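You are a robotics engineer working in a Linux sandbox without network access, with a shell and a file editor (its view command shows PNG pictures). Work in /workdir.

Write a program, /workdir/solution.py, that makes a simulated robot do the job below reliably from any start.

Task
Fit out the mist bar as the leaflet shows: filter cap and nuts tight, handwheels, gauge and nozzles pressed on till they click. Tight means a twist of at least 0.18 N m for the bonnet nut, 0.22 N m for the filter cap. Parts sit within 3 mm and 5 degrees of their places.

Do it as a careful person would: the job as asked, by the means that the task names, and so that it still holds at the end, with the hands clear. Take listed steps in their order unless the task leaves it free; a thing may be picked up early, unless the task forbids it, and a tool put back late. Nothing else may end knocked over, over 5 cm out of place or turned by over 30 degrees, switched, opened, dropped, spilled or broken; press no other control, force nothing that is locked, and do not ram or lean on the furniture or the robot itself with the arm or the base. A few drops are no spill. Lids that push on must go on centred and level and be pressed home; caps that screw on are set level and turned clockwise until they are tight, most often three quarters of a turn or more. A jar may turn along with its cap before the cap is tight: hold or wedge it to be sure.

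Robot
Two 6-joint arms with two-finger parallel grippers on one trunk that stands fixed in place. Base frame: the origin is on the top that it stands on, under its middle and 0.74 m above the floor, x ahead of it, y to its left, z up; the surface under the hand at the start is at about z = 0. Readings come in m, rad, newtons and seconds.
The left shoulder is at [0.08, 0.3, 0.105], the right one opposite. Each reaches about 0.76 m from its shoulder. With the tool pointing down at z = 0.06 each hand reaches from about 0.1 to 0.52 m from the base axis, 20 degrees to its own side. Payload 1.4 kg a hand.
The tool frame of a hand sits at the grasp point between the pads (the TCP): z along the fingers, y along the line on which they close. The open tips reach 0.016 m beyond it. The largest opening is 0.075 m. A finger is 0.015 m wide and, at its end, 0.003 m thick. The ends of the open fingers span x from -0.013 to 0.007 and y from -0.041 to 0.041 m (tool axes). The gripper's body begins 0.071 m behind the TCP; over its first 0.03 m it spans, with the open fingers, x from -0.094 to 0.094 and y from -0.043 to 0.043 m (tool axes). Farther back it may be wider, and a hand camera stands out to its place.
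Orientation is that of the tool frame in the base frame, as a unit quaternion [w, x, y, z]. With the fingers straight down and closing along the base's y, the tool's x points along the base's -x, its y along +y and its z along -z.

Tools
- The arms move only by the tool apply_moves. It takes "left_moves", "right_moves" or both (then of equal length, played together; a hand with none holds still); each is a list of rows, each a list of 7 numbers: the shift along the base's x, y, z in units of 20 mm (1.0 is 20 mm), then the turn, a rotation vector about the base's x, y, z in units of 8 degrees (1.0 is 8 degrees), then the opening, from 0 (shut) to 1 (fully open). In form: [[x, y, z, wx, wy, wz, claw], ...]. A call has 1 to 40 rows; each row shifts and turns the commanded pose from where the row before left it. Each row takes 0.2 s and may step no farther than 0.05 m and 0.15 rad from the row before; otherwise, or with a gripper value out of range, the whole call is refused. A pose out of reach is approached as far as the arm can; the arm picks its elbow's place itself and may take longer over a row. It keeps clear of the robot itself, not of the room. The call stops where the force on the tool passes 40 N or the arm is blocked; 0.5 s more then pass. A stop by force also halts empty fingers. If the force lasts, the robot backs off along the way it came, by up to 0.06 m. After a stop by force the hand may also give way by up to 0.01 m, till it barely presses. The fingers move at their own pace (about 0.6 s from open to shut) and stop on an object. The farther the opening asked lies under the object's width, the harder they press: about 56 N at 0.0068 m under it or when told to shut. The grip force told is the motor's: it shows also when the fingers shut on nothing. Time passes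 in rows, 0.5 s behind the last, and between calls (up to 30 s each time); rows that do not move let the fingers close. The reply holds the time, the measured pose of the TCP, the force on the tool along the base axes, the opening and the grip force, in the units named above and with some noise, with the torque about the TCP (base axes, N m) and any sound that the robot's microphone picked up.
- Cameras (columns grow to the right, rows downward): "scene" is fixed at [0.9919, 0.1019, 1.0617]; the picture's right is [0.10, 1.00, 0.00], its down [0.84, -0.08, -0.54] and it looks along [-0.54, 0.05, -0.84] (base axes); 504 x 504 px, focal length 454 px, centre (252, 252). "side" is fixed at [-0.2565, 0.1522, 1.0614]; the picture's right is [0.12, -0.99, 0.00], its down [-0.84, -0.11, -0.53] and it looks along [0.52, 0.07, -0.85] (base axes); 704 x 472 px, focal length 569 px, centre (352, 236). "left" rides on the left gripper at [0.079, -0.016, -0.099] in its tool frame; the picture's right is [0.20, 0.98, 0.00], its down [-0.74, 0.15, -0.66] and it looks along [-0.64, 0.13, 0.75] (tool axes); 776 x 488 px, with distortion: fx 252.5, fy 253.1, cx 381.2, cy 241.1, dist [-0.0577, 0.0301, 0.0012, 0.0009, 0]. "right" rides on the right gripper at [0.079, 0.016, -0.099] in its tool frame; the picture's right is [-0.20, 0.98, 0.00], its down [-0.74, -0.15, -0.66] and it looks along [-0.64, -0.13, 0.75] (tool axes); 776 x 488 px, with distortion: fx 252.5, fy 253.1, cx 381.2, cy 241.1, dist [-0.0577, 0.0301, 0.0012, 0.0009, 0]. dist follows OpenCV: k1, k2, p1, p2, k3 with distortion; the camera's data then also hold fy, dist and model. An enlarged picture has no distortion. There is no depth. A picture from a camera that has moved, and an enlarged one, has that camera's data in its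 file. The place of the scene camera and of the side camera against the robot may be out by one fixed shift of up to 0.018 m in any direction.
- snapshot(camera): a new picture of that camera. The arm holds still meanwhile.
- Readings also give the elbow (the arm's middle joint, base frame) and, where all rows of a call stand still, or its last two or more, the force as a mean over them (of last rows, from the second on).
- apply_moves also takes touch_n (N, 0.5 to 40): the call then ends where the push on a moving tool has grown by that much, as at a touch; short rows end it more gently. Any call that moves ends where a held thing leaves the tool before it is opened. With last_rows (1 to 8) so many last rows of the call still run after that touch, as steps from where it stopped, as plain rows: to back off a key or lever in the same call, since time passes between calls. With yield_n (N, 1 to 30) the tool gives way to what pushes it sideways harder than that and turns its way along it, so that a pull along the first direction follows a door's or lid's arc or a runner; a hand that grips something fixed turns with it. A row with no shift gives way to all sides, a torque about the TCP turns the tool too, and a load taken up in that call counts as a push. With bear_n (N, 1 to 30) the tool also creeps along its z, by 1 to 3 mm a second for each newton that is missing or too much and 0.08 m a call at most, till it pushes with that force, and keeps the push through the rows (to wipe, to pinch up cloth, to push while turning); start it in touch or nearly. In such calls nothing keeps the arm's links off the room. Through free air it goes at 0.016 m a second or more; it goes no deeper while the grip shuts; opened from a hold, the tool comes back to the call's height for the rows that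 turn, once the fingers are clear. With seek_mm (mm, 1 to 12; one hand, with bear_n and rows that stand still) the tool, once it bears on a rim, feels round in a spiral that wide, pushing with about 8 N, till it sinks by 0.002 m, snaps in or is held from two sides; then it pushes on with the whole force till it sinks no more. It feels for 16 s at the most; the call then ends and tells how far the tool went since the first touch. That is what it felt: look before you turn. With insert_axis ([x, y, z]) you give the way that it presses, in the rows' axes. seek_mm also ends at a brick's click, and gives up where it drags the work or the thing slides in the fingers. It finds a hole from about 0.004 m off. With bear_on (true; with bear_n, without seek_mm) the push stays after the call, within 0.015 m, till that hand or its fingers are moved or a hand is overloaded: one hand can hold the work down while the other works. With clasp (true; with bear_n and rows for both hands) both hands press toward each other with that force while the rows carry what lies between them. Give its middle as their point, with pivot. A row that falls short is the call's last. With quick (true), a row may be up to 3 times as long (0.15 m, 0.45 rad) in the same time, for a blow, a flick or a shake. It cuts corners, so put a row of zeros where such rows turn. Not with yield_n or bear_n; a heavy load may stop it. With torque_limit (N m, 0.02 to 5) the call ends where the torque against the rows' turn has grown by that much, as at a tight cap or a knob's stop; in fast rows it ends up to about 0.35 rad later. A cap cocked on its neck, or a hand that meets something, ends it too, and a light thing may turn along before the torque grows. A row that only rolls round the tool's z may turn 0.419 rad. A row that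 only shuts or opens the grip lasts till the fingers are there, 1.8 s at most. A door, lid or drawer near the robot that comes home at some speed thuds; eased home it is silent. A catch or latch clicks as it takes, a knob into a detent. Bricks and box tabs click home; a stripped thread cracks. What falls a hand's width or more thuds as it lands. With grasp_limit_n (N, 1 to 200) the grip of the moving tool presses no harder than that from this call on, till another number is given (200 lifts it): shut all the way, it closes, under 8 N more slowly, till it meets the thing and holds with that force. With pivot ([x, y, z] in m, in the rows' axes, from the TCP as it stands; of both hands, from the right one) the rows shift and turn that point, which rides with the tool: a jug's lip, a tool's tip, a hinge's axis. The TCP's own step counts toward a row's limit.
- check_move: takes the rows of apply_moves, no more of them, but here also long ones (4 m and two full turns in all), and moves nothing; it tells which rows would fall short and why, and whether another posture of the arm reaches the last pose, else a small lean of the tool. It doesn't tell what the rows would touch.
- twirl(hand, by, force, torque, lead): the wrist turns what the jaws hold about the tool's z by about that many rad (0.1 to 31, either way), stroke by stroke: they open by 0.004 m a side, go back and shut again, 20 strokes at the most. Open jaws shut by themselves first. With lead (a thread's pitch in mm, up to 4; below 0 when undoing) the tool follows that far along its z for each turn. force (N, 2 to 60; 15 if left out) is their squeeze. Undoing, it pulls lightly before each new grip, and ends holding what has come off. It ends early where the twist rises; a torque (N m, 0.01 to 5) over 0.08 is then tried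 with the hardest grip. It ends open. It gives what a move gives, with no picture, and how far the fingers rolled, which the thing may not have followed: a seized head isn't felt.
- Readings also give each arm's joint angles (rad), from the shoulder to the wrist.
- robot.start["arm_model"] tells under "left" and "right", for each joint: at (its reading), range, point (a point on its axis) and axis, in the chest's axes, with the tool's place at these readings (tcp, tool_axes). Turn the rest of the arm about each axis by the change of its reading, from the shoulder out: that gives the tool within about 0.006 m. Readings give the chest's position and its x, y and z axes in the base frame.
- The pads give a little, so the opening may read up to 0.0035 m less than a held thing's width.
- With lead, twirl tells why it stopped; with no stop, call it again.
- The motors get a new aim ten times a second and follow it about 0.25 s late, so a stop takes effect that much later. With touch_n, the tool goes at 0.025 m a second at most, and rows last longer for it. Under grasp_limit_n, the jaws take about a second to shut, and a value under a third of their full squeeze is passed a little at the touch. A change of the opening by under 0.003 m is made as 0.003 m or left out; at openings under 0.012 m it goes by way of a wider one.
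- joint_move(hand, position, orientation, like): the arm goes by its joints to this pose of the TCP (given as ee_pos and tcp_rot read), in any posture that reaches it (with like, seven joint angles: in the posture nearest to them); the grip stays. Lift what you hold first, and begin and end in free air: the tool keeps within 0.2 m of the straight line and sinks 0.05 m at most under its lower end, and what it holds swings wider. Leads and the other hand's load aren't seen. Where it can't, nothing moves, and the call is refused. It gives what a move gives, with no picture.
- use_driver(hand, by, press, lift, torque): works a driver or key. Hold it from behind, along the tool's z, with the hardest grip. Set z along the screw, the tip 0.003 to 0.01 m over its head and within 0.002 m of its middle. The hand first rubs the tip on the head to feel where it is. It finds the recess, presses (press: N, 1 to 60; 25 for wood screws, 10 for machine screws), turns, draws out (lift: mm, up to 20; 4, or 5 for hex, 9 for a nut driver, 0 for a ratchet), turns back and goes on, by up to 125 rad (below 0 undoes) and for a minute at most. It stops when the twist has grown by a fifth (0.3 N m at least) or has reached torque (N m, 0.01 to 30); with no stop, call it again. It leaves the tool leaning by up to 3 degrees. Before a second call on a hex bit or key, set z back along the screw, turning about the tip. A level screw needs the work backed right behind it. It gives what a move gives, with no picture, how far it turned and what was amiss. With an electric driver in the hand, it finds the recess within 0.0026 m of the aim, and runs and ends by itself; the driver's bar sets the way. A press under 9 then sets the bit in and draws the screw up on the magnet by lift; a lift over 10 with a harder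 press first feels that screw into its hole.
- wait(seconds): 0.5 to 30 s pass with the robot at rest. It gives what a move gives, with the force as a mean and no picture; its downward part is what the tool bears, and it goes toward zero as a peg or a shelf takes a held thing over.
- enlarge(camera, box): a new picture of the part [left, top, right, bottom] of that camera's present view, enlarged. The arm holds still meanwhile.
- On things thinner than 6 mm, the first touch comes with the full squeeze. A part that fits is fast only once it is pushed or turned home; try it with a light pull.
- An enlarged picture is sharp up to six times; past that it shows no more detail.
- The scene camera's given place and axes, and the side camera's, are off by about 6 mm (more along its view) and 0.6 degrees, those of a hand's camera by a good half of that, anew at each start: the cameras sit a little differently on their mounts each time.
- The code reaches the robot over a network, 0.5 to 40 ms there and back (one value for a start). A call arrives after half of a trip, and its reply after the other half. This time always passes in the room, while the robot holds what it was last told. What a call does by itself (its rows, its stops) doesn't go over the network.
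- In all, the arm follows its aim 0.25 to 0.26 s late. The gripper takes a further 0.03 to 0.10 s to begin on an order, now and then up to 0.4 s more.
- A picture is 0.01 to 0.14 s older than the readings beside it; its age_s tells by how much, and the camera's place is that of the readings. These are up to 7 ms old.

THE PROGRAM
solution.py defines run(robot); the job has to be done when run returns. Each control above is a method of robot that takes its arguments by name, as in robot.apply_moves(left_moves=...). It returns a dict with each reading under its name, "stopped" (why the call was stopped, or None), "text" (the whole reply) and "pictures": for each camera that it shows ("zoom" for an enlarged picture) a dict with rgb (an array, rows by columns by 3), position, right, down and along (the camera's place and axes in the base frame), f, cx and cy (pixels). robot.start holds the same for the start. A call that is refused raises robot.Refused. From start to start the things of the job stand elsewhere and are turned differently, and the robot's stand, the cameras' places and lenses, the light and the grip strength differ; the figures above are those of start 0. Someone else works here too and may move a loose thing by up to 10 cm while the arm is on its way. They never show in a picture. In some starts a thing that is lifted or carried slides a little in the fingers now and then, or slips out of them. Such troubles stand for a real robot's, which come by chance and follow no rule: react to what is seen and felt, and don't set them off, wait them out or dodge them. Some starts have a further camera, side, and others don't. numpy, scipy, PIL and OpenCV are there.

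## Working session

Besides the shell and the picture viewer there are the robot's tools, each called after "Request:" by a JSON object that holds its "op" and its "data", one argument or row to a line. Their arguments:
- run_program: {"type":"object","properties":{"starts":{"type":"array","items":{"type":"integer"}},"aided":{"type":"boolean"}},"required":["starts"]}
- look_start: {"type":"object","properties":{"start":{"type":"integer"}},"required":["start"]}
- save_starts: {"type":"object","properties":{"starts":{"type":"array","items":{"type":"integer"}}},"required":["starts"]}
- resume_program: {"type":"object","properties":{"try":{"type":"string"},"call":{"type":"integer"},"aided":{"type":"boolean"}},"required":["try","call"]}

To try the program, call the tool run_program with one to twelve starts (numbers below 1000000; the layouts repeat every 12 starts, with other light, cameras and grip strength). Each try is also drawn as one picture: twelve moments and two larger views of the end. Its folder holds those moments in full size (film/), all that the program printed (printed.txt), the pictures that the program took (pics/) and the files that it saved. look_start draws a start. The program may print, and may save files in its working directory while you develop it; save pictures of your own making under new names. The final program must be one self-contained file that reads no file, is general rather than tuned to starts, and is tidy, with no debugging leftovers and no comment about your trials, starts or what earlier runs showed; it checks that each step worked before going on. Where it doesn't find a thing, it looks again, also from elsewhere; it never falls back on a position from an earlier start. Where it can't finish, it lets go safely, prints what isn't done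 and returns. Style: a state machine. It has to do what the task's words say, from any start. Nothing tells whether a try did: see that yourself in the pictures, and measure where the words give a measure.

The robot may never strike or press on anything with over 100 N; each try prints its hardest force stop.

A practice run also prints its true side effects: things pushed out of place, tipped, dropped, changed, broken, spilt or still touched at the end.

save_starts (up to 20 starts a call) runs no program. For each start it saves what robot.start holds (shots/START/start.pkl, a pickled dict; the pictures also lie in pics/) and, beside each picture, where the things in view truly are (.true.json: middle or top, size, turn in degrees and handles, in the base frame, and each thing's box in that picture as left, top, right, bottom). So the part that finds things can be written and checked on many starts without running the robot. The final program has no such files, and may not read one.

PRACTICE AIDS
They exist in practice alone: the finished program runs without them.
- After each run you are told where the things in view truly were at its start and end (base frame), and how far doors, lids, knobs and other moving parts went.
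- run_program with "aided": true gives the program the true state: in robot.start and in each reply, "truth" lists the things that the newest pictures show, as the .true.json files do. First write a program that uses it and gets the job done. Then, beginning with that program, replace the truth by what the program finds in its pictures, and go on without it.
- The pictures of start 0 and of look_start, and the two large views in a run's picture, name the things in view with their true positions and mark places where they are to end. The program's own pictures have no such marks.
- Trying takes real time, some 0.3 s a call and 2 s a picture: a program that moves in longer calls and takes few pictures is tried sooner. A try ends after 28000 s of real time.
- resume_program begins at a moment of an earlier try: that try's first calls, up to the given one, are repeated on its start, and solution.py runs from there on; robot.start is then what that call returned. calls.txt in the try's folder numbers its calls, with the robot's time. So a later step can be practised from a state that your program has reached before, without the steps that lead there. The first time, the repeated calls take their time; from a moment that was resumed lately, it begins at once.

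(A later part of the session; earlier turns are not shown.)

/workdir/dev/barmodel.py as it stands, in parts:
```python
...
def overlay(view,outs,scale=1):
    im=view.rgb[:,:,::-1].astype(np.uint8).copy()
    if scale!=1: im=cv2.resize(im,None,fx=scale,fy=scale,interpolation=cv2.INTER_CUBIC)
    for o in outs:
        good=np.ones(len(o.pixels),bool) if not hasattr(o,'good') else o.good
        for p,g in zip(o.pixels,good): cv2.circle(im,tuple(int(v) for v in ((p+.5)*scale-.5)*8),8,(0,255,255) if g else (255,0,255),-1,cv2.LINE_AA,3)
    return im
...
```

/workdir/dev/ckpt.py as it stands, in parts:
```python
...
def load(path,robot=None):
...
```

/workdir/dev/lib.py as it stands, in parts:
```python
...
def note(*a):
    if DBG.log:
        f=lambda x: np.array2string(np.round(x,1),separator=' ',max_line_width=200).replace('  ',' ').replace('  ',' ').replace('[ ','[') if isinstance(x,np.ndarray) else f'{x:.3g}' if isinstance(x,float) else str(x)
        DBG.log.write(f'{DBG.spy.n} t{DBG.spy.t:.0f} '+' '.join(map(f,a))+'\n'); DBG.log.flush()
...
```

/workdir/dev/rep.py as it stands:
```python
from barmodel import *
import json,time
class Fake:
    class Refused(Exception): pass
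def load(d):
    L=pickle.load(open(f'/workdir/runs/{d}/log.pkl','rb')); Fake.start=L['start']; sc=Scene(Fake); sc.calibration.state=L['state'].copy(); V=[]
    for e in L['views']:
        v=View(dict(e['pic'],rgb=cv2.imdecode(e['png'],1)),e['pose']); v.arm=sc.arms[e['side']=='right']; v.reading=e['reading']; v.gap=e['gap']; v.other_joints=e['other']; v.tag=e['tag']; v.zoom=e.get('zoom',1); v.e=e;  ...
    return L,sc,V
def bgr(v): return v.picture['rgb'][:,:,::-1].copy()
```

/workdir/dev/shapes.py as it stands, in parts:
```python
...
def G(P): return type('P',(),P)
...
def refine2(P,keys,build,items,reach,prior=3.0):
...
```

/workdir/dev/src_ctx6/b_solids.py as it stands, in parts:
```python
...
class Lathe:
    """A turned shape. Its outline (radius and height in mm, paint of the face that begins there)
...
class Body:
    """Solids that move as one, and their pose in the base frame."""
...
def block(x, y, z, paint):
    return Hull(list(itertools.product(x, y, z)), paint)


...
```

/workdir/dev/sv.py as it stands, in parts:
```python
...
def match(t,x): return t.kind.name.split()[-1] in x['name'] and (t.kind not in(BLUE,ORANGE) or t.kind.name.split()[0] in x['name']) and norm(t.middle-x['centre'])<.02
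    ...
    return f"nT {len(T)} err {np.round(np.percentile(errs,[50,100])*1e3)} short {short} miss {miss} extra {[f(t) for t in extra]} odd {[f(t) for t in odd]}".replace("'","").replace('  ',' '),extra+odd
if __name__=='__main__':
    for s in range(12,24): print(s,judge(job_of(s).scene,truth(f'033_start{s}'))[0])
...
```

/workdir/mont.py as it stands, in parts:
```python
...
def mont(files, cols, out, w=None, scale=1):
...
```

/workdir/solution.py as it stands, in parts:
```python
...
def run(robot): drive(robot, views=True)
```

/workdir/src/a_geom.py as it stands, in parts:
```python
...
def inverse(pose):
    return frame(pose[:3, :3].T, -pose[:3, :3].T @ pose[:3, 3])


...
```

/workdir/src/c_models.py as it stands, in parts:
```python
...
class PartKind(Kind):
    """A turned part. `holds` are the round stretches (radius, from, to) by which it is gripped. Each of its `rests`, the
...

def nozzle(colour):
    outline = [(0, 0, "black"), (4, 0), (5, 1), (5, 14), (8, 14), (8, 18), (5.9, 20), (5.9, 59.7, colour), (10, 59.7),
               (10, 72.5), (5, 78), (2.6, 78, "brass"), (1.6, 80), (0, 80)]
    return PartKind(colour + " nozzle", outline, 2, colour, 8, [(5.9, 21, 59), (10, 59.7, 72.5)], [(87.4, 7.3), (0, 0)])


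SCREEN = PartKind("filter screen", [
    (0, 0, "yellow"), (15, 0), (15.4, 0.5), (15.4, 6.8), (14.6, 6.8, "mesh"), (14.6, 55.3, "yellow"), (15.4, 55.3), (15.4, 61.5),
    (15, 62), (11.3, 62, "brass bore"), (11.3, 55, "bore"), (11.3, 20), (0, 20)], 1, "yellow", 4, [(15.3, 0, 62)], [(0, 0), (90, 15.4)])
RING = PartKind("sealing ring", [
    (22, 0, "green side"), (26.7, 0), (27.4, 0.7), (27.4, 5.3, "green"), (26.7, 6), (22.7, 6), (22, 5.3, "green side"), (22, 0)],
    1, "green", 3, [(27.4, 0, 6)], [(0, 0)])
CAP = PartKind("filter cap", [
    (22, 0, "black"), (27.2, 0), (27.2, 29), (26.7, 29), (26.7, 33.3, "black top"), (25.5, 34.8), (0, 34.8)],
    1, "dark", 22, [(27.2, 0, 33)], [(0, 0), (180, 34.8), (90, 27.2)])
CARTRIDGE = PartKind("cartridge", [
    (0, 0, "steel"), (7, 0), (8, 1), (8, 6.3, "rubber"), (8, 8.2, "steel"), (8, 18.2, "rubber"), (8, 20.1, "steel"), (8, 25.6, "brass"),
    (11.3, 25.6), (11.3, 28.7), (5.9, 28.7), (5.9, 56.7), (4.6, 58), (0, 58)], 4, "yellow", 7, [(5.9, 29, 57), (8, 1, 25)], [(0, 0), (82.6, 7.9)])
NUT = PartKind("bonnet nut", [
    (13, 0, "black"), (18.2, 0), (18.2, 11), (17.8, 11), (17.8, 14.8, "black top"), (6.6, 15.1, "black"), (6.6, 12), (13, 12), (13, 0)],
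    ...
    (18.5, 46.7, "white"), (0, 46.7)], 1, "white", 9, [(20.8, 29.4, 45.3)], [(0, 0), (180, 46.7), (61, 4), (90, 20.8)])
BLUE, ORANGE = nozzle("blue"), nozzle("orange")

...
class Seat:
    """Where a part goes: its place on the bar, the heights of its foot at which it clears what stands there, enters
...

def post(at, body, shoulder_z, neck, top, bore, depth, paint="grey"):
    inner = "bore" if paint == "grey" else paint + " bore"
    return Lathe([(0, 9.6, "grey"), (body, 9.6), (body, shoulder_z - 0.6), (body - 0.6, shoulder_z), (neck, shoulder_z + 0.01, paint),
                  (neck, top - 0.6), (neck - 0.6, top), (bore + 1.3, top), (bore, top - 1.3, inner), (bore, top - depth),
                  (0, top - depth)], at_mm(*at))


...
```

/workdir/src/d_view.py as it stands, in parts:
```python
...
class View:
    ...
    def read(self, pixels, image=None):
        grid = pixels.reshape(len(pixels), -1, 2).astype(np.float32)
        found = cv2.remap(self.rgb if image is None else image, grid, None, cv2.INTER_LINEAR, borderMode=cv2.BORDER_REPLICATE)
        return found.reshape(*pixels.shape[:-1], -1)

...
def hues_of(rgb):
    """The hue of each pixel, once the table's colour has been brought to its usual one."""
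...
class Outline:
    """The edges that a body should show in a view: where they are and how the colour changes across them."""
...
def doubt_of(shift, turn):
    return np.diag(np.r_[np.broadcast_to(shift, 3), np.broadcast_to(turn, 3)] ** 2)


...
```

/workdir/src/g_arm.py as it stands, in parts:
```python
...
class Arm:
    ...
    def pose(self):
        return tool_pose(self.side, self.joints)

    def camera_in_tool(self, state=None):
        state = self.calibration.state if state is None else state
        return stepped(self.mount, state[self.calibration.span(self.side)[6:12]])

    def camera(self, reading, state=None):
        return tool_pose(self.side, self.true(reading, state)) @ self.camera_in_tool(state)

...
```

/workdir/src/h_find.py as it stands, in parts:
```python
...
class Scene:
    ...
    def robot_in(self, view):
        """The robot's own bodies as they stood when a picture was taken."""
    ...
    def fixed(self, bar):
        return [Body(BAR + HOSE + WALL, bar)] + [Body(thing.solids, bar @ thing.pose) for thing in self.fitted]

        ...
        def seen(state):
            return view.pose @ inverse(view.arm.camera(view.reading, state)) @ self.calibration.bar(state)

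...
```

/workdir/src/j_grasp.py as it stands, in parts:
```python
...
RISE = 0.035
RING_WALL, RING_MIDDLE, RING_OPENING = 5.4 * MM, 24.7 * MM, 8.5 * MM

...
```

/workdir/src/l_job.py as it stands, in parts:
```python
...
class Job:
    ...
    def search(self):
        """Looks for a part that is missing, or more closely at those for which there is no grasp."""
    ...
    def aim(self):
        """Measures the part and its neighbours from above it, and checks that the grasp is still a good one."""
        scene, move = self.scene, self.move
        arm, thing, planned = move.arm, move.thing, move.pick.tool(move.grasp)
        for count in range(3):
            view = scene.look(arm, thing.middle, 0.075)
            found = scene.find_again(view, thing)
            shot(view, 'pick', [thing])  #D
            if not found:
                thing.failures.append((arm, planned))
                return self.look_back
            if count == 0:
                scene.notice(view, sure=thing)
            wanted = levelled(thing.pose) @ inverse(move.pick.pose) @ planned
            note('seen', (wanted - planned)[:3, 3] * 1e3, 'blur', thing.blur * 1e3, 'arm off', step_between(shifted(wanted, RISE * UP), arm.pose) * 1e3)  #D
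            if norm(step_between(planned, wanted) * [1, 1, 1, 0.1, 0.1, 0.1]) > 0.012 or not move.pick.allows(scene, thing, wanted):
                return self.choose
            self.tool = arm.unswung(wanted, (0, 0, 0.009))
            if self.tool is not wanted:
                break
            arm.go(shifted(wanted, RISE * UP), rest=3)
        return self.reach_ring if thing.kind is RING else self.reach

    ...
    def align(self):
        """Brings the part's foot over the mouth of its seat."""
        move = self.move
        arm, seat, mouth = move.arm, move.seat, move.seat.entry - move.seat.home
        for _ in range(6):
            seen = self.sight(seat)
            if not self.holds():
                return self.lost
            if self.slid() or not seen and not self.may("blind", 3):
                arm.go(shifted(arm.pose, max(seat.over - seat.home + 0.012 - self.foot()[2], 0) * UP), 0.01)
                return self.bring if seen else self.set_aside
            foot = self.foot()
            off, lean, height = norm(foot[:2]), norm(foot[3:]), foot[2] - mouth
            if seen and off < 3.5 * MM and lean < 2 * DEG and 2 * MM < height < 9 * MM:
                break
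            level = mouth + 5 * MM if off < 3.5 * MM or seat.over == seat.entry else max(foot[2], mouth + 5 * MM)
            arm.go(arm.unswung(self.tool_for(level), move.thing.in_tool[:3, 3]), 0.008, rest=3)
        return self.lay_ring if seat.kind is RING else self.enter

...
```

View /workdir/v/m.png

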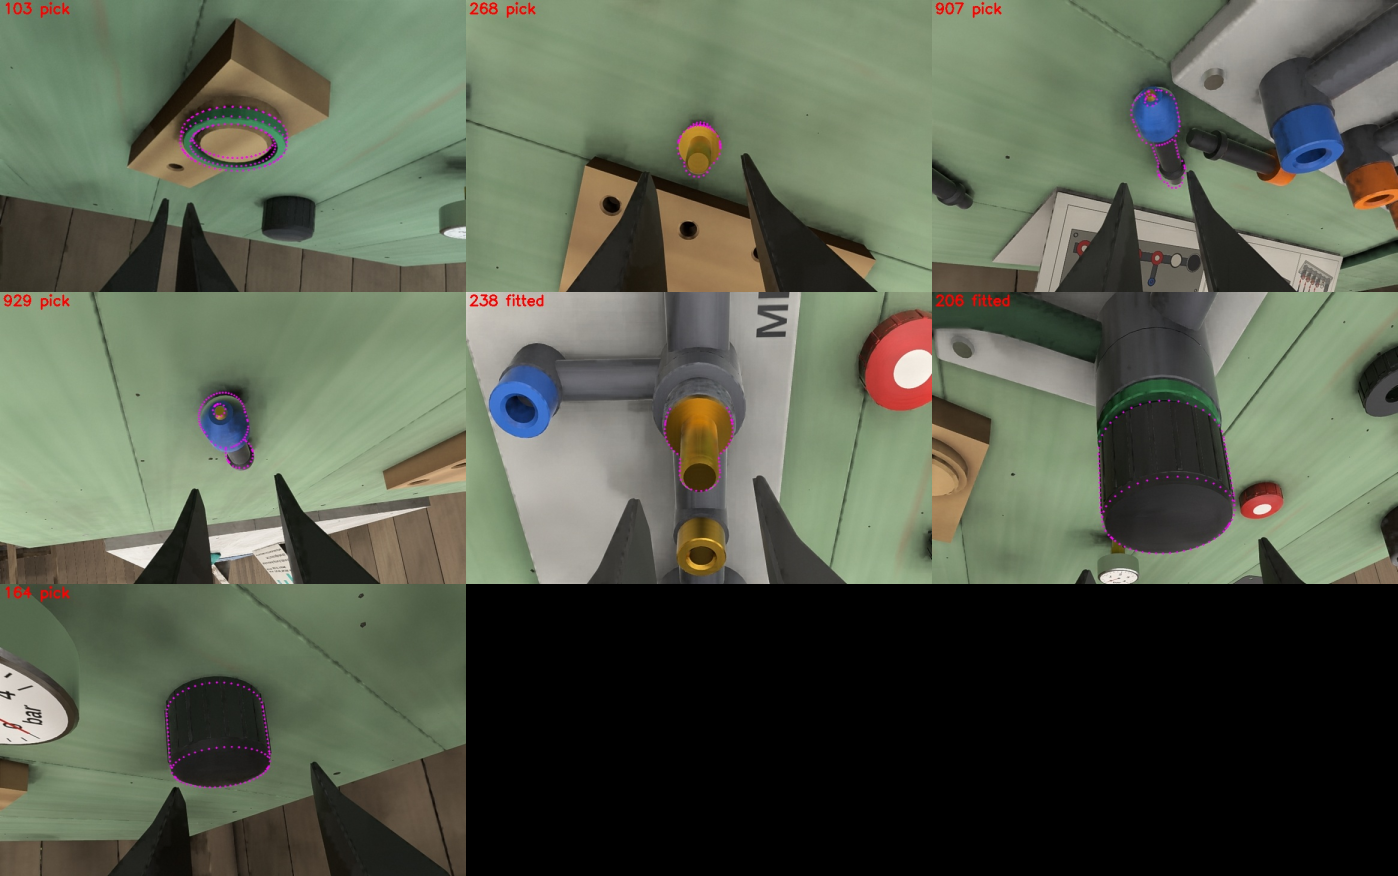

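```bash
cd /workdir/dev; cat shapes.py | head -60; sed -n 1,95p ../src/b_solids.py; python - <<'E'
import pickle
L=pickle.load(open('/workdir/runs/034_start6/log.pkl','rb')); seen=set()
for e in L['log'][::-1]:
    for t in e['r'].get('truth') or []:
        if t['name'] not in seen: seen.add(t['name']); print({k:v for k,v in t.items() if k not in('box','boxes')})
E
```

```text
from barmodel import *
from t10 import calibrated
def G(P): return type('P',(),P)
def cart(P):
    g=G(P); return [Lathe([(0,0,'steel'),(g.r-1,0),(g.r,1),(g.r,g.o1,'rubber'),(g.r,g.o1+g.ow,'steel'),(g.r,g.o2,'rubber'),(g.r,g.o2+g.ow,'steel'),(g.r,g.f0,'brass'),(g.fr,g.f0),(g.fr,g.f1),(g.s,g.f1),(g.s,g.h-g.c),(g.s-g.c,g.h),(0,g.h)])]
def screen(P):
    g=G(P); return [Lathe([(0,0,'yellow'),(g.r-.5,0),(g.r,.5),(g.r,g.a),(g.m,g.a,'mesh'),(g.m,g.b,'yellow'),(g.r,g.b),(g.r,g.h-.5),(g.r-.5,g.h),(g.i,g.h,'brass bore'),(g.i,g.h-8),(0,g.h-8)])]
def nut(P):
    g=G(P); return [Lathe([(0,0,'black'),(g.r,0),(g.r,g.h-g.c),(g.r-g.c,g.h),(g.i,g.h),(g.i,g.h-3,'unknown'),(0,g.h-3)])]
def wheel(P):
    g=G(P); return [Lathe([(0,0,'red'),(g.r,0),(g.r,g.h-g.c),(g.r-g.c,g.h),(g.i,g.h,'white'),(0,g.h)])]
def noz(c):
    def f(P):
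        g=G(P); return [Lathe([(0,0,'black'),(g.p-1,0),(g.p,1),(g.p,g.f0),(g.fr,g.f0),(g.fr,g.f1),(g.s,g.f2),(g.s,g.h0,c),(g.hr,g.h0),(g.hr,g.h1),(g.tr,g.h2),(g.t,g.h2,'brass'),(g.t-.5,g.h),(0,g.h)])]
    return f
def ring(P):
    g=G(P); return [Lathe([(g.i+.5,28,'green'),(g.r-.5,28),(g.r,28.5),(g.r,33.5),(g.r-.5,34),(g.i+.5,34),(g.i,33.5),(g.i,28.5),(g.i+.5,28)]),Lathe([(0,g.z,'wood'),(g.a,g.z),(g.a,28),(g.b,28),(g.b,g.t-g.c),(g.b-g.c,g.t),(0,g.t)]),Lathe([(0,0,'unknown'),(45,0),(45,19),(0,19)])]
def cap(P):
    g=G(P); return [Lathe([(0,0,'black'),(g.r,0),(g.r,g.h-g.c),(g.r-g.c,g.h),(0,g.h)])]
def gauge(P):
    g=G(P); return [Lathe([(0,0,'brass'),(g.p-1,0),(g.p,1),(g.p,g.a),(g.x,g.a),(g.x,g.b,'chrome'),(g.r,g.b),(g.r,g.h-g.c,'bore'),(g.r-g.c,g.h),(g.d,g.h,'white'),(0,g.h)])]
def refine2(P,keys,build,items,reach,prior=3.0):
    nk=len(keys); A=[];b=[];W=[]; S0=build(P); Sd=[build({**P,k:P[k]+0.01}) for k in keys]; n=nk+6*len(items); H0=np.zeros((n,n)); g0=np.zeros(n); H0[:nk,:nk]=np.eye(nk)/prior**2
    for i,(v,M,others,M0,doubt) in enumerate(items):
        gi=nk+6*i; F=np.linalg.inv(doubt); H0[gi:gi+6,gi:gi+6]=F; g0[gi:gi+6]=-F@step_between(M0,M)
        o=Outline(v,Body(S0,M),others,4.0)
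        if len(o.index)<10: continue
        sc=v.f/np.median(v.project(o.points)[1]); off,clear=o.search(v,max(2,reach*MM*sc)); J=np.zeros((len(off),n)); eye=v.pose[:3,3]; n0=len(contours_of(Body(S0,M),eye)[0])
        for k in range(nk):
            pts=contours_of(Body(Sd[k],M),eye)[0]
            if len(pts)!=n0: continue
            dp=pts[o.index]-o.points; dp[np.linalg.norm(dp,axis=1)>1e-4]=0; J[:,k]=((v.project(o.points+dp)[0]-o.pixels)*o.across).sum(1)/0.01
        for k in range(6):
            s=np.zeros(6); s[k]=1e-5; J[:,gi+k]=((v.project(carry(stepped(M,s)@inverse(M),o.points))[0]-o.pixels)*o.across).sum(1)/1e-5
        A.append(J);b.append(off);W.append(clear*o.weight*.3)
    A=np.concatenate(A);b=np.concatenate(b);W=np.concatenate(W); x=np.zeros(n)
    for sp in (4,3,2,1.5,1,1,1):
        w=W/(1+((b-A@x)/sp)**2)**1.5; H=A.T@(A*w[:,None])+H0; x=np.linalg.solve(H,A.T@(w*b)+g0)
    for k,d in zip(keys,x): P[k]=round(float(P[k]+d),3)
    for i,it in enumerate(items): it[1]=stepped(it[1],x[nk+6*i:][:6])
    r=b-A@x; return 'in %.2f med %.2f'%((W*(abs(r)<1)).sum()/len(W)/.3,np.median(abs(r[W>.15]))),dict(zip(keys,np.sqrt(np.diag(np.linalg.inv(H)))[:nk].round(2).tolist()))
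def crop(it,S,size=300):
    v,M,others=it[:3]; o=Outline(v,Body(S,M),others,9.0); off,clear=o.search(v,3); o.good=(clear>.3)&(abs(off)<1.2); im=overlay(v,[o]); c=(o.pixels.max(0)+o.pixels.min(0))/2; r=np.ptp(o.pixels,axis=0).max()/2+20
    return cv2.resize(cv2.getRectSubPix(im,(int(2*r),int(2*r)),tuple(map(float,c))),(size,size),interpolation=cv2.INTER_AREA)
def nut(P):
    g=G(P); return [Lathe([(0,0,'black'),(g.r,0),(g.r,g.a),(g.t,g.a),(g.t,g.e,'black top'),(g.i,g.h,'black'),(g.i,g.h-3,'unknown'),(0,g.h-3)])]
def wheel(P):
    g=G(P); return [Lathe([(0,0,'red side'),(g.r,0),(g.r,g.a),(g.t,g.a),(g.t,g.e,'red'),(g.i,g.h,'white'),(0,g.h)])]
def cap(P):
    g=G(P); return [Lathe([(0,0,'black'),(g.r,0),(g.r,g.a),(g.t,g.a),(g.t,g.e,'black top'),(0,g.h)])]
def ring(P):
    g=G(P); return [Lathe([(g.i,28,'green side'),(g.r,28),(g.r,g.h,'green'),(g.i,g.h,'green side'),(g.i,28)]),Lathe([(0,g.z,'dark wood'),(g.a,g.z),(g.a,28),(g.b,28),(g.b,g.t-g.c,'wood'),(g.b-g.c,g.t),(0,g.t)]),Lathe([(0,0,'unknown'),(45,0),(45,19),(0,19)])]
def gauge(P):
    g=G(P); return [Lathe([(0,0,'brass'),(g.p-1,0),(g.p,1),(g.p,g.a),(g.x,g.a),(g.x,g.b,'chrome'),(g.r,g.b),(g.r,g.e,'grey'),(g.d,g.h,'white'),(0,g.h)])]


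# ---------------------------------------------------------------- solids

HUES = ("table", "dark", "grey", "white", "red", "orange", "yellow", "wood", "green", "blue")
COLOURS = {  # each paint's usual colour, and the hues that it may show
    "table": ((145, 180, 150), "table"), "plate": ((170, 175, 185), "white grey dark"), "grey": ((100, 108, 120), "grey dark"),
    "bore": ((48, 50, 60), "dark grey"), "black": ((48, 52, 53), "dark"), "black top": ((78, 78, 86), "dark grey"),
    "rubber": ((25, 25, 28), "dark grey"), "finger": ((62, 64, 68), " ".join(HUES)), "white": ((220, 224, 230), "white grey"),
    "paper": ((225, 225, 220), "white grey dark red blue orange"), "steel": ((185, 185, 182), "white grey dark"),
    "mesh": ((125, 132, 138), "grey white dark"), "chrome": ((115, 135, 115), "table grey dark white"),
    "wood": ((205, 165, 120), "wood"), "wood side": ((125, 100, 65), "wood dark yellow"),
    "hose": ((45, 85, 60), "dark table green"), "green": ((60, 170, 110), "green"), "green side": ((25, 95, 55), "green dark"),
    "red": ((220, 65, 65), "red"), "red side": ((140, 45, 35), "red orange"),
    "blue": ((50, 105, 220), "blue"), "blue bore": ((25, 60, 140), "blue dark"),
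    "orange": ((228, 120, 50), "orange wood"), "orange bore": ((150, 60, 15), "orange dark"),
    "brass": ((175, 135, 20), "yellow"), "brass bore": ((85, 70, 15), "yellow dark"), "yellow": ((205, 180, 45), "yellow"),
    "unknown": ((0, 0, 0), " ".join(HUES)),
}
PAINT = {name: i for i, name in enumerate(COLOURS)}
PALETTE = np.array([colour for colour, _ in COLOURS.values()], float)
LIKENESS = np.array([[1 if hue in hues.split() else -1 if hue == "table" else -0.6 for hue in HUES] for _, hues in COLOURS.values()])


class Lathe:
    """A turned shape. Its outline (radius and height in mm, paint of the face that begins there)
    runs outward along the bottom, up the side and inward along the top."""

    def __init__(self, outline, pose=None):
        self.pose = np.eye(4) if pose is None else pose
        self.rz = np.array([p[:2] for p in outline], float) * MM
        paints = itertools.accumulate((p[2:] for p in outline[:-1]), lambda last, new: new or last)
        self.paint = np.array([PAINT[p[0]] for p in paints])
        low, high = self.rz[:, 1].min(), self.rz[:, 1].max()
        self.middle = np.array([0, 0, (low + high) / 2])
        self.reach = float(np.hypot(self.rz[:, 0], self.rz[:, 1] - self.middle[2]).max())
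        self.drums = []
        for (r0, z0), (r1, z1) in zip(self.rz, self.rz[1:]):
            if z1 > z0 and z1 > (self.drums[-1][2] if self.drums else low):
                if self.drums and abs(max(r0, r1) - self.drums[-1][0]) < 1.6 * MM:
                    self.drums[-1] = (max(r0, r1, self.drums[-1][0]), self.drums[-1][1], z1)
                else:
                    self.drums.append((max(r0, r1), z0, z1))

    def moved(self, pose):
        twin = copy.copy(self)
        twin.pose = pose
        return twin

    def hit(self, eye, rays):
        """How far each ray from the eye runs to the surface, and the paint there."""
        (r0, z0), (dr, dz) = self.rz[:-1].T, np.diff(self.rz, axis=0).T
        flat = np.abs(dz) < 1e-9
        slope = dr / np.where(flat, 1, dz)
        rise = np.where(np.abs(rays[:, 2:]) < 1e-9, 1e-9, rays[:, 2:])
        spread, lean, out = (rays[:, :2] ** 2).sum(1)[:, None], (rays[:, :2] @ eye[:2])[:, None], eye[:2] @ eye[:2]
        r_eye = r0 + slope * (eye[2] - z0)
        a, b = spread - (slope * rise) ** 2, lean - r_eye * slope * rise
        root = b * b - a * (out - r_eye ** 2)
        run = (-b - np.sign(dz) * np.sqrt(np.maximum(root, 0))) / np.where(np.abs(a) < 1e-12, 1e-12, a)
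        run = np.where(flat, (z0 - eye[2]) / rise, run)
        radius = np.sqrt(np.maximum(out + 2 * lean * run + spread * run * run, 0))
        along = np.where(flat, (radius - r0) / np.where(flat, dr, 1), (eye[2] + run * rise - z0) / np.where(flat, 1, dz))
        run = np.where((flat | (root > 0)) & (along >= 0) & (along <= 1) & (run > 0), run, np.inf)
        return run.min(1), self.paint[run.argmin(1)]

    def contours(self, eye):
        """Points and tangents along every rim and every side of the outline seen from the eye."""
        rims = self.rz[self.rz[:, 0] > 0]
        turn = (np.arange(48) + 0.5) * (2 * math.pi / 48)
        c, s = np.cos(turn), np.sin(turn)
        points = np.stack(np.broadcast_arrays(rims[:, :1] * c, rims[:, :1] * s, rims[:, 1:]), -1).reshape(-1, 3)
        tangents = np.stack(np.broadcast_arrays(-rims[:, :1] * s, rims[:, :1] * c, 0), -1).reshape(-1, 3) * (2 * math.pi / 48)
        start, span = self.rz[:-1], np.diff(self.rz, axis=0)
        start, span = start[span[:, 1] > 1.2 * MM], span[span[:, 1] > 1.2 * MM]
        cosine = (start[:, 0] + span[:, 0] / span[:, 1] * (eye[2] - start[:, 1])) / max(norm(eye[:2]), 1e-9)
        turn = math.atan2(eye[1], eye[0]) + np.arccos(np.clip(cosine, -1, 1))[:, None] * [1, -1]
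        way = np.stack([np.cos(turn), np.sin(turn), np.ones_like(turn)], -1)
        start, span = way * start[:, None, [0, 0, 1]], way * span[:, None, [0, 0, 1]]
        part = (np.arange(12) + 0.5)[:, None] / 12
        points = np.r_[points, (start[:, :, None] + span[:, :, None] * part).reshape(-1, 3)]
        return points, np.r_[tangents, np.repeat(span.reshape(-1, 3), 12, 0) / 12]

    def skin(self, spacing):
        """Patches of the outer faces: place, normal times area, and paint."""
        for start, span, paint in zip(self.rz, np.diff(self.rz, axis=0), self.paint):
            bands = math.ceil(norm(span) / spacing) if span[1] >= 0 and norm(span) > 1.2 * MM else 0
            for band in range(bands):
                r, z = start + span * (band + 0.5) / bands
                count = max(6, round(2 * math.pi * r / spacing))
                for turn in (np.arange(count) + band / 2) * 2 * math.pi / count:
                    way = np.array([math.cos(turn), math.sin(turn), 1])
                    yield *way * [r, r, z], *way * [span[1], span[1], -span[0]] * (2 * math.pi * r / count / bands), paint


{'name': 'valve cartridge', 'centre': [0.35, -0.33, 0.069], 'size': [0.023, 0.023, 0.058], 'yaw': 3.0, 'tilt': 0, 'foot_top_z': [0.04, 0.098]}
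{'name': 'filter screen', 'centre': [0.351, -0.056, 0.071], 'size': [0.031, 0.031, 0.062], 'yaw': 180.0, 'tilt': 1, 'foot_top_z': [0.04, 0.103]}
{'name': 'sealing ring', 'centre': [0.35, -0.054, 0.069], 'size': [0.055, 0.055, 0.006], 'yaw': -172.0, 'tilt': 0, 'foot_top_z': [0.066, 0.072]}
{'name': 'bonnet nut', 'centre': [0.35, -0.4, 0.065], 'size': [0.036, 0.036, 0.016], 'yaw': -118.0, 'tilt': 0, 'foot_top_z': [0.057, 0.073]}
{'name': 'red handwheel', 'centre': [0.35, -0.19, 0.096], 'size': [0.038, 0.038, 0.015], 'yaw': 60.0, 'tilt': 0, 'foot_top_z': [0.089, 0.104]}
{'name': 'blue mist nozzle', 'centre': [0.416, -0.191, 0.075], 'size': [0.02, 0.02, 0.08], 'yaw': -80.0, 'tilt': 2, 'foot_top_z': [0.035, 0.116]}
{'name': 'orange mist nozzle', 'centre': [0.415, -0.259, 0.097], 'size': [0.02, 0.02, 0.08], 'yaw': -179.0, 'tilt': 2, 'foot_top_z': [0.057, 0.137]}
```

```bash
cd /workdir/dev; cat > items.py <<'E'
from sv import *
import re
def items(d,kinds):
    """(view,pose,others,pose,doubt) of close views of a kind"""
    L,sc,V=load(d); out=[]
    for f in sorted(glob.glob(f'/workdir/runs/{d}/c*.pkl')):
        n,name=re.match(r'.*c(\d+)_(\w+).pkl',f).groups(); n=int(n)
        if name not in('bring','enter','lay_ring','reach','reach_ring','choose'): continue
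        try: job,_,_=ckpt.load(f,Fake)
        except Exception: continue
        if not job.move or job.move.thing.kind not in kinds: continue
        s=job.scene; th=job.move.thing; c=[v for v in V if v.tag=='zoom' and n-2<v.e['n']<=n]
        if not c: continue
        v=c[-1]; v.arm=s.arms[v.e['side']=='right']; v.pose=v.arm.camera(v.reading)
        if name in('enter','lay_ring','choose'): v.pose=inverse(job.slip)@v.pose
        o=s.robot_in(v); held=v.arm.held
        if held: M=v.pose@inverse(v.arm.camera_in_tool())@held.in_tool; o=o[:-1]+s.fixed(s.bar)+s.loose
        elif name=='choose':
            if th not in s.fitted: continue
            M=s.bar@th.pose; o+=s.fixed(s.bar)[:-1]
        else: M=th.pose; o+=s.fixed(s.bar)+[t for t in s.loose if t is not th]
        fit=Fit(v,Body(th.solids,M),o,doubt_of(2*MM,1.5*DEG),3*MM); v.note=f'{n} {name} {fit.match:.2f}'
        out.append([v,fit.pose,o,M,doubt_of(2.5*MM,1.5*DEG),th.kind])
    return out
def crop(it,S=None,size=300,dots=True):
    v,M,others=it[:3]; o=Outline(v,Body(S or it[5].solids,M),others,9.0); off,clear=o.search(v,3); o.good=(clear>.3)&(abs(off)<1.2); im=overlay(v,[o]) if dots else bgr(v); c=(o.pixels.max(0)+o.pixels.min(0))/2; r=np.ptp(o.pixels,axis=0).max()/2+20
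    im=cv2.resize(cv2.getRectSubPix(im,(int(2*r),int(2*r)),tuple(map(float,c))),(size,size),interpolation=cv2.INTER_AREA); cv2.putText(im,v.note,(2,12),0,.45,(0,0,255)); return im
if __name__=='__main__':
    I=items('034_start6',(BLUE,ORANGE,CAP,GAUGE,RING)); print([(i[5].name[-4:],i[0].note) for i in I])
    mont([crop(i,size=270) for i in I if not i[0].note.split()[1].startswith('reach') or i[5] in(BLUE,ORANGE)][:20],5,'/workdir/v/m.png')
E
rm -f ../v/m.png; python items.py
```

```text
[('ring', '110 reach_ring 0.00'), ('ring', '134 reach_ring 0.78'), ('ring', '145 bring 0.60'), ('ring', '150 lay_ring 0.68'), ('ring', '161 choose 0.51'), (' cap', '169 reach 0.75'), (' cap', '173 bring 0.57'), (' cap', '178 enter 0.73'), (' cap', '206 choose 0.49'), ('auge', '850 reach 0.71'), ('auge', '854 bring 0.73'), ('auge', '857 enter 0.52'), ('auge', '874 choose 0.57'), ('zzle', '879 reach 0.72'), ('zzle', '883 bring 0.69'), ('zzle', '890 enter 0.68'), ('zzle', '905 choose 0.77'), ('zzle', '914 reach 0.59'), ('zzle', '918 bring 0.81'), ('zzle', '935 reach 0.64'), ('zzle', '940 bring 0.48'), ('zzle', '945 enter 0.62'), ('zzle', '961 choose 0.82'), ('zzle', '963 reach 0.67'), ('zzle', '967 bring 0.71'), ('zzle', '972 enter 0.67'), ('zzle', '983 enter 0.69'), ('zzle', '990 enter 0.64'), ('zzle', '999 bring 0.57')]
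```

View /workdir/v/m.png

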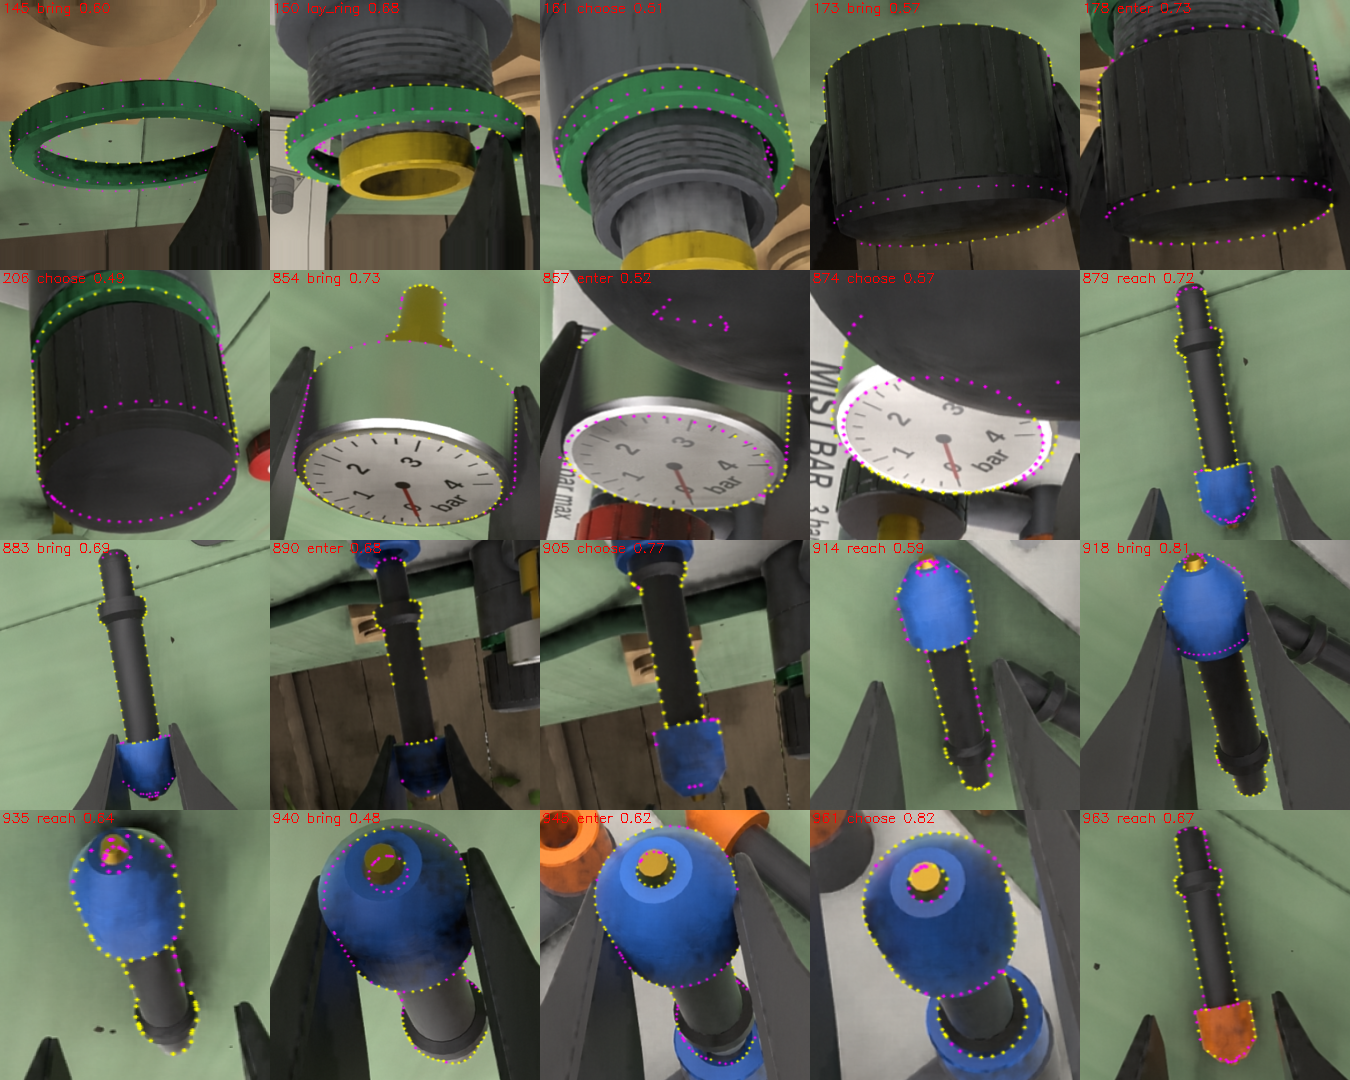

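```bash
cd /workdir/dev; cat > t42.py <<'E'
from items import *
from shapes import refine2,G
def noz(P):
    g=G(P); return [Lathe([(0,0,'black'),(g.p-1,0),(g.p,1),(g.p,g.f0),(g.fr,g.f0),(g.fr,g.f1),(g.s,g.f2),(g.s,g.h0,'blue'),(g.hr,g.h0),(g.hr,g.h1),(g.tr,g.h2),(g.t,g.h2,'brass'),(g.t,80),(0,80)])]
def ring(P):
    g=G(P); return [Lathe([(g.i+g.d,0,'green side'),(g.r-g.c,0),(g.r,g.c),(g.r,6-g.c,'green'),(g.r-g.c,6),(g.i+g.d,6),(g.i,6-g.d,'green side'),(g.i,g.d),(g.i+g.d,0)])]
def cap(P):
    g=G(P); return [Lathe([(22,0,'black'),(g.r,0),(g.r,g.a,'black top'),(g.t,g.h),(0,g.h)])]
def nut(P):
    g=G(P); return [Lathe([(13,0,'black'),(g.r,0),(g.r,g.a,'black top'),(g.t,16),(g.i,16,'black'),(g.i,12),(13,12),(13,0)])]
def wheel(P):
    g=G(P); return [Lathe([(6,0,'red side'),(g.r,0),(g.r,g.a,'red'),(g.t,g.e),(g.i,g.e,'white'),(g.i,15),(0,15)])]
def gauge(P):
    g=G(P); return [Lathe([(0,0,'brass'),(g.p-1,0),(g.p,1),(g.p,g.a),(g.x,g.a),(g.x,g.b,'chrome'),(g.r,g.b),(g.r,g.e,'grey'),(g.d,g.h,'white'),(0,g.h)])]
J=[((BLUE,),noz,dict(p=5,f0=14,fr=8,f1=18,f2=20,s=5.9,h0=59.7,hr=10,h1=72.5,tr=5,h2=78,t=2.1),'hr'),
((RING,),ring,dict(i=22,r=27.5,c=.8,d=.5),'r'),((CAP,),cap,dict(r=27.2,a=33,t=25.5,h=35),'r'),((NUT,),nut,dict(r=18.1,a=14.5,t=16.8,i=6.6),'r'),
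((WHEEL,),wheel,dict(r=19,a=12.5,t=17.5,e=14.3,i=8),'r'),((GAUGE,),gauge,dict(p=4.9,a=15,x=7.9,b=29.4,r=20.8,e=45.3,d=18.5,h=46.7),'r')]
I=items('034_start6',[j[0][0] for j in J]); C=[]
for kinds,b,P,fix in J:
    its=[i for i in I if i[5] in kinds and float(i[0].note.split()[-1])>.54]
    its2=[i[:5] for i in its]
    for reach in(1.5,1,.7,.5): r=refine2(P,[k for k in P if k!=fix],b,its2,reach)
    for i,k in zip(its,its2): i[1]=k[1]
    print(kinds[0].name,len(its),{k:round(v,1) for k,v in P.items()},r[0],max(r[1].values()))
    C+=[crop(i,b(P),230) for i in its[1::max(1,len(its)//3)][:3]]
mont(C,6,'/workdir/v/m.png')
E
rm -f ../v/m.png; python t42.py
```

```text
blue nozzle 9 {'p': 4.9, 'f0': 14.8, 'fr': 7.9, 'f1': 18.7, 'f2': 21.4, 's': 5.8, 'h0': 60.0, 'hr': 10, 'h1': 73.5, 'tr': 5.0, 'h2': 80.0, 't': 2.5} in 0.65 med 0.32 0.33
sealing ring 3 {'i': 23.3, 'r': 27.5, 'c': 0.5, 'd': -0.0} in 0.80 med 0.14 0.05
filter cap 3 {'r': 27.2, 'a': 31.8, 't': 23.5, 'h': 35.3} in 0.63 med 0.30 0.35
bonnet nut 16 {'r': 18.1, 'a': 14.6, 't': 17.0, 'i': 6.6} in 0.49 med 0.57 0.06
handwheel 16 {'r': 19, 'a': 12.7, 't': 17.1, 'e': 15.0, 'i': 8.0} in 0.79 med 0.11 0.06
gauge 3 {'p': 4.6, 'a': 15.6, 'x': 7.8, 'b': 29.5, 'r': 20.8, 'e': 45.5, 'd': 18.4, 'h': 46.9} in 0.59 med 0.28 0.75
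```

View /workdir/v/m.png

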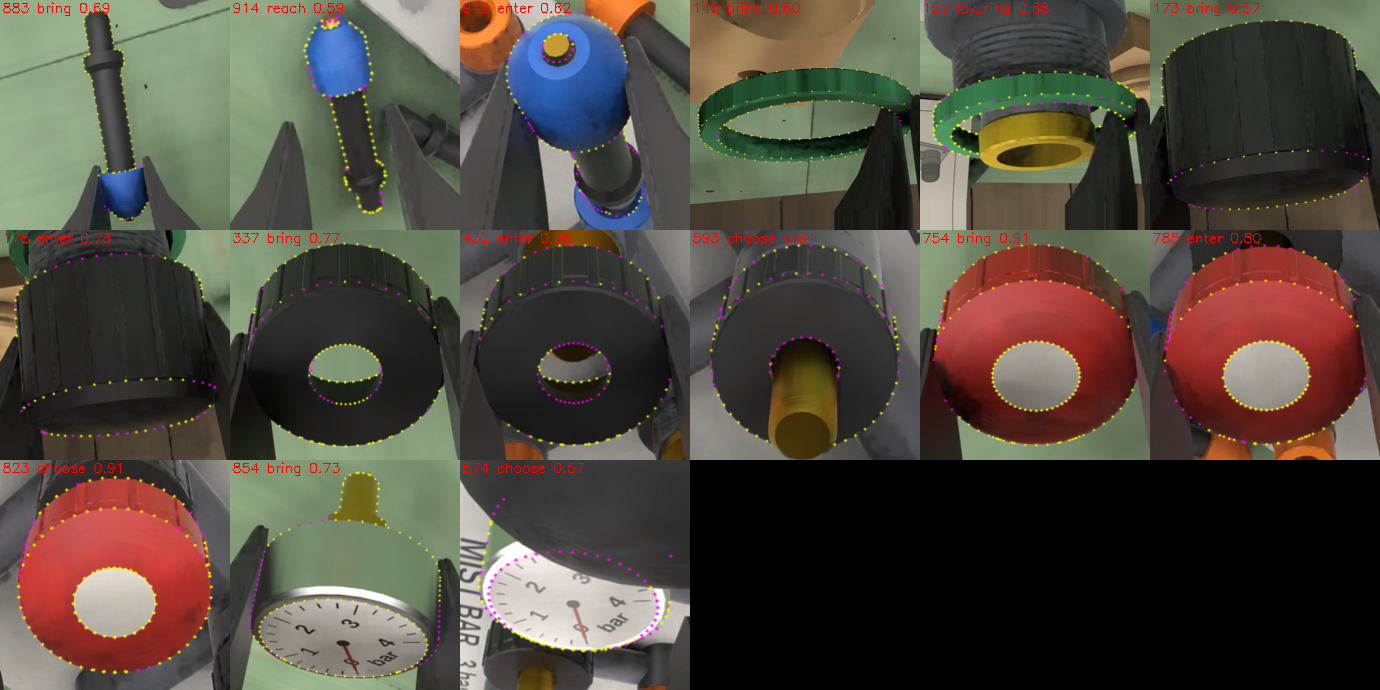

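```bash
cd /workdir; cat > dev/ed.py <<'E'
import glob
def sub(key,old,new,count=1):
    path=glob.glob(f'/workdir/src/{key}*.py')[0] if len(key)<3 else key
    s=open(path).read(); assert old in s,(path,old[:70]); open(path,'w').write(s.replace(old,new,count))
def redo(key,start,end,new):
    """replaces from the text start up to (not including) the text end"""
    path=glob.glob(f'/workdir/src/{key}*.py')[0]; s=open(path).read(); i=s.index(start); j=s.index(end,i+len(start)) if end else len(s); open(path,'w').write(s[:i]+new+s[j:])
E
cd dev; python - <<'E'
from ed import *
redo('c','def nozzle(colour):','SCREEN = ','''def nozzle(colour):
    outline = [(0, 0, "black"), (3.9, 0), (4.9, 1), (4.9, 14.6), (7.9, 14.6), (7.9, 18.5), (5.8, 21.2), (5.8, 59.6, colour), (10, 59.6),
               (10, 72.8), (5, 79), (2.1, 79, "brass"), (2.1, 80.4), (0, 80.4)]
    return PartKind(colour + " nozzle", outline, 2, colour, 8, [(5.8, 22, 59), (10, 59.6, 72.8)], [(87.4, 7.3), (0, 0)])


''')
redo('c','RING = PartKind','CARTRIDGE = ','''RING = PartKind("sealing ring", [
    (23.3, 0, "green side"), (27, 0), (27.5, 0.5), (27.5, 5.5, "green"), (27, 6), (23.3, 6, "green side"), (23.3, 0)],
    1, "green", 2.6, [], [(0, 0)])
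CAP = PartKind("filter cap", [(22, 0, "black"), (27.2, 0), (27.2, 31.8, "black top"), (23.5, 35.3), (0, 35.3)],
               1, "dark", 22, [(27.2, 0, 31.8)], [(0, 0), (180, 35.3), (90, 27.2)])
''')
redo('c','NUT = PartKind','BLUE, ORANGE','''NUT = PartKind("bonnet nut", [(13, 0, "black"), (18.1, 0), (18.1, 15, "black top"), (17.1, 16), (6.6, 16, "black"), (6.6, 12), (13, 12), (13, 0)],
               4, "dark", 10, [(18.1, 0, 15)], [(0, 0), (180, 16), (90, 18.1)])
WHEEL = PartKind("handwheel", [(6, 0, "red side"), (19, 0), (19, 12.7, "red"), (17.1, 15), (8, 15, "white"), (0, 15)],
                 4, "red", 7, [(19, 0, 12.7)], [(0, 0), (180, 15), (90, 19)])
GAUGE = PartKind("gauge", [
    (0, 0, "brass"), (3.8, 0), (4.8, 1), (4.8, 15.5), (7.9, 15.5), (7.9, 29.5, "chrome"), (20.8, 29.5), (20.8, 45.4, "grey"),
    (18.4, 46.8, "white"), (0, 46.8)], 1, "white", 9, [(20.8, 29.5, 45.4)], [(0, 0), (180, 46.8), (61, 4), (90, 20.8)])
''')
redo('c','STEPS = ','def post','''STEPS = [[Seat(SCREEN, FILTER_AT, 85.7, 85.7, 40.2, "lay")], [Seat(RING, FILTER_AT, 102.5, 85.7, 66.2, "lay")],
         [Seat(CAP, FILTER_AT, 102.5, 85.7, 72, "screw")], [Seat(CARTRIDGE, at, 65.7, 65.7, 40.5, "lay") for at in VALVES_AT],
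         [Seat(NUT, at, 98.7, 86.7, 57, "screw") for at in VALVES_AT], [Seat(WHEEL, at, 98.7, 98.7, 88.8, "press") for at in VALVES_AT],
         [Seat(GAUGE, GAUGE_AT, 55.7, 55.7, 40.5, "press")], [Seat(kind, at, 49.7, 49.7, 35.3, "press") for at, kind in NOZZLES_AT]]


''')
sub('c','Lathe([(0, 9.6, "grey"), (body, 9.6),','Lathe([(0, 11.3, "grey"), (body, 11.3),')
redo('c','BAR = [','WALL = ','''BAR = [block((-179.5, 249.5), (-40, 94), (0, 11.3), "plate"), rod(11.3, (-135, 0, 23.8), (235, 0, 23.8), "grey"),
       post(FILTER_AT, 27.7, 66.2, 21.5, 85.7, 16.3, 45.5), post(GAUGE_AT, 12.7, 40.7, 11, 55.7, 5.3, 15.5, "brass"),
       *(post(at, 16.7, 52.2, 12.4, 65.7, 8.4, 25) for at in VALVES_AT),
       *(post(at, 11.7, 33.7, 11, 49.7, 5.3, 14.5, kind.name.split()[0]) for at, kind in NOZZLES_AT),
       *(rod(7.3, (x, 10, 22), (x, 66, 22), "grey") for x, _ in VALVES_AT)]
HOSE = [rod(9, a, b, "hose") for a, b in itertools.pairwise(
    [(-135, 20, 23.5), (-137, 65, 22), (-152, 100, 16), (-196, 155, 9), (-215, 220, 9), (-222, 340, 9)])]
''')
sub('j','RING_WALL, RING_MIDDLE, RING_OPENING = 5.4 * MM, 24.7 * MM, 8.5 * MM','RING_WALL, RING_MIDDLE, RING_OPENING = 4.6 * MM, 25.4 * MM, 8 * MM')
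E
python - <<'E'
from sv import *
L,sc,V=load('034_start1'); ims=[]
for n in(105,115,121,127):
    v=[v for v in V if v.e['n']==n][0]; ims.append(cv2.resize(bgr(v),None,fx=.45,fy=.45,interpolation=cv2.INTER_AREA))
    h=hues_of(v.rgb); ims.append(cv2.resize((np.array([(150,180,145),(0,0,0),(128,128,128),(255,255,255),(0,0,255),(0,128,255),(0,255,255),(120,165,205),(0,255,0),(255,0,0)],np.uint8))[h],None,fx=.45,fy=.45,interpolation=cv2.INTER_NEAREST))
mont(ims,4,'/workdir/v/m.png')
E
```

```text
(no output)
```

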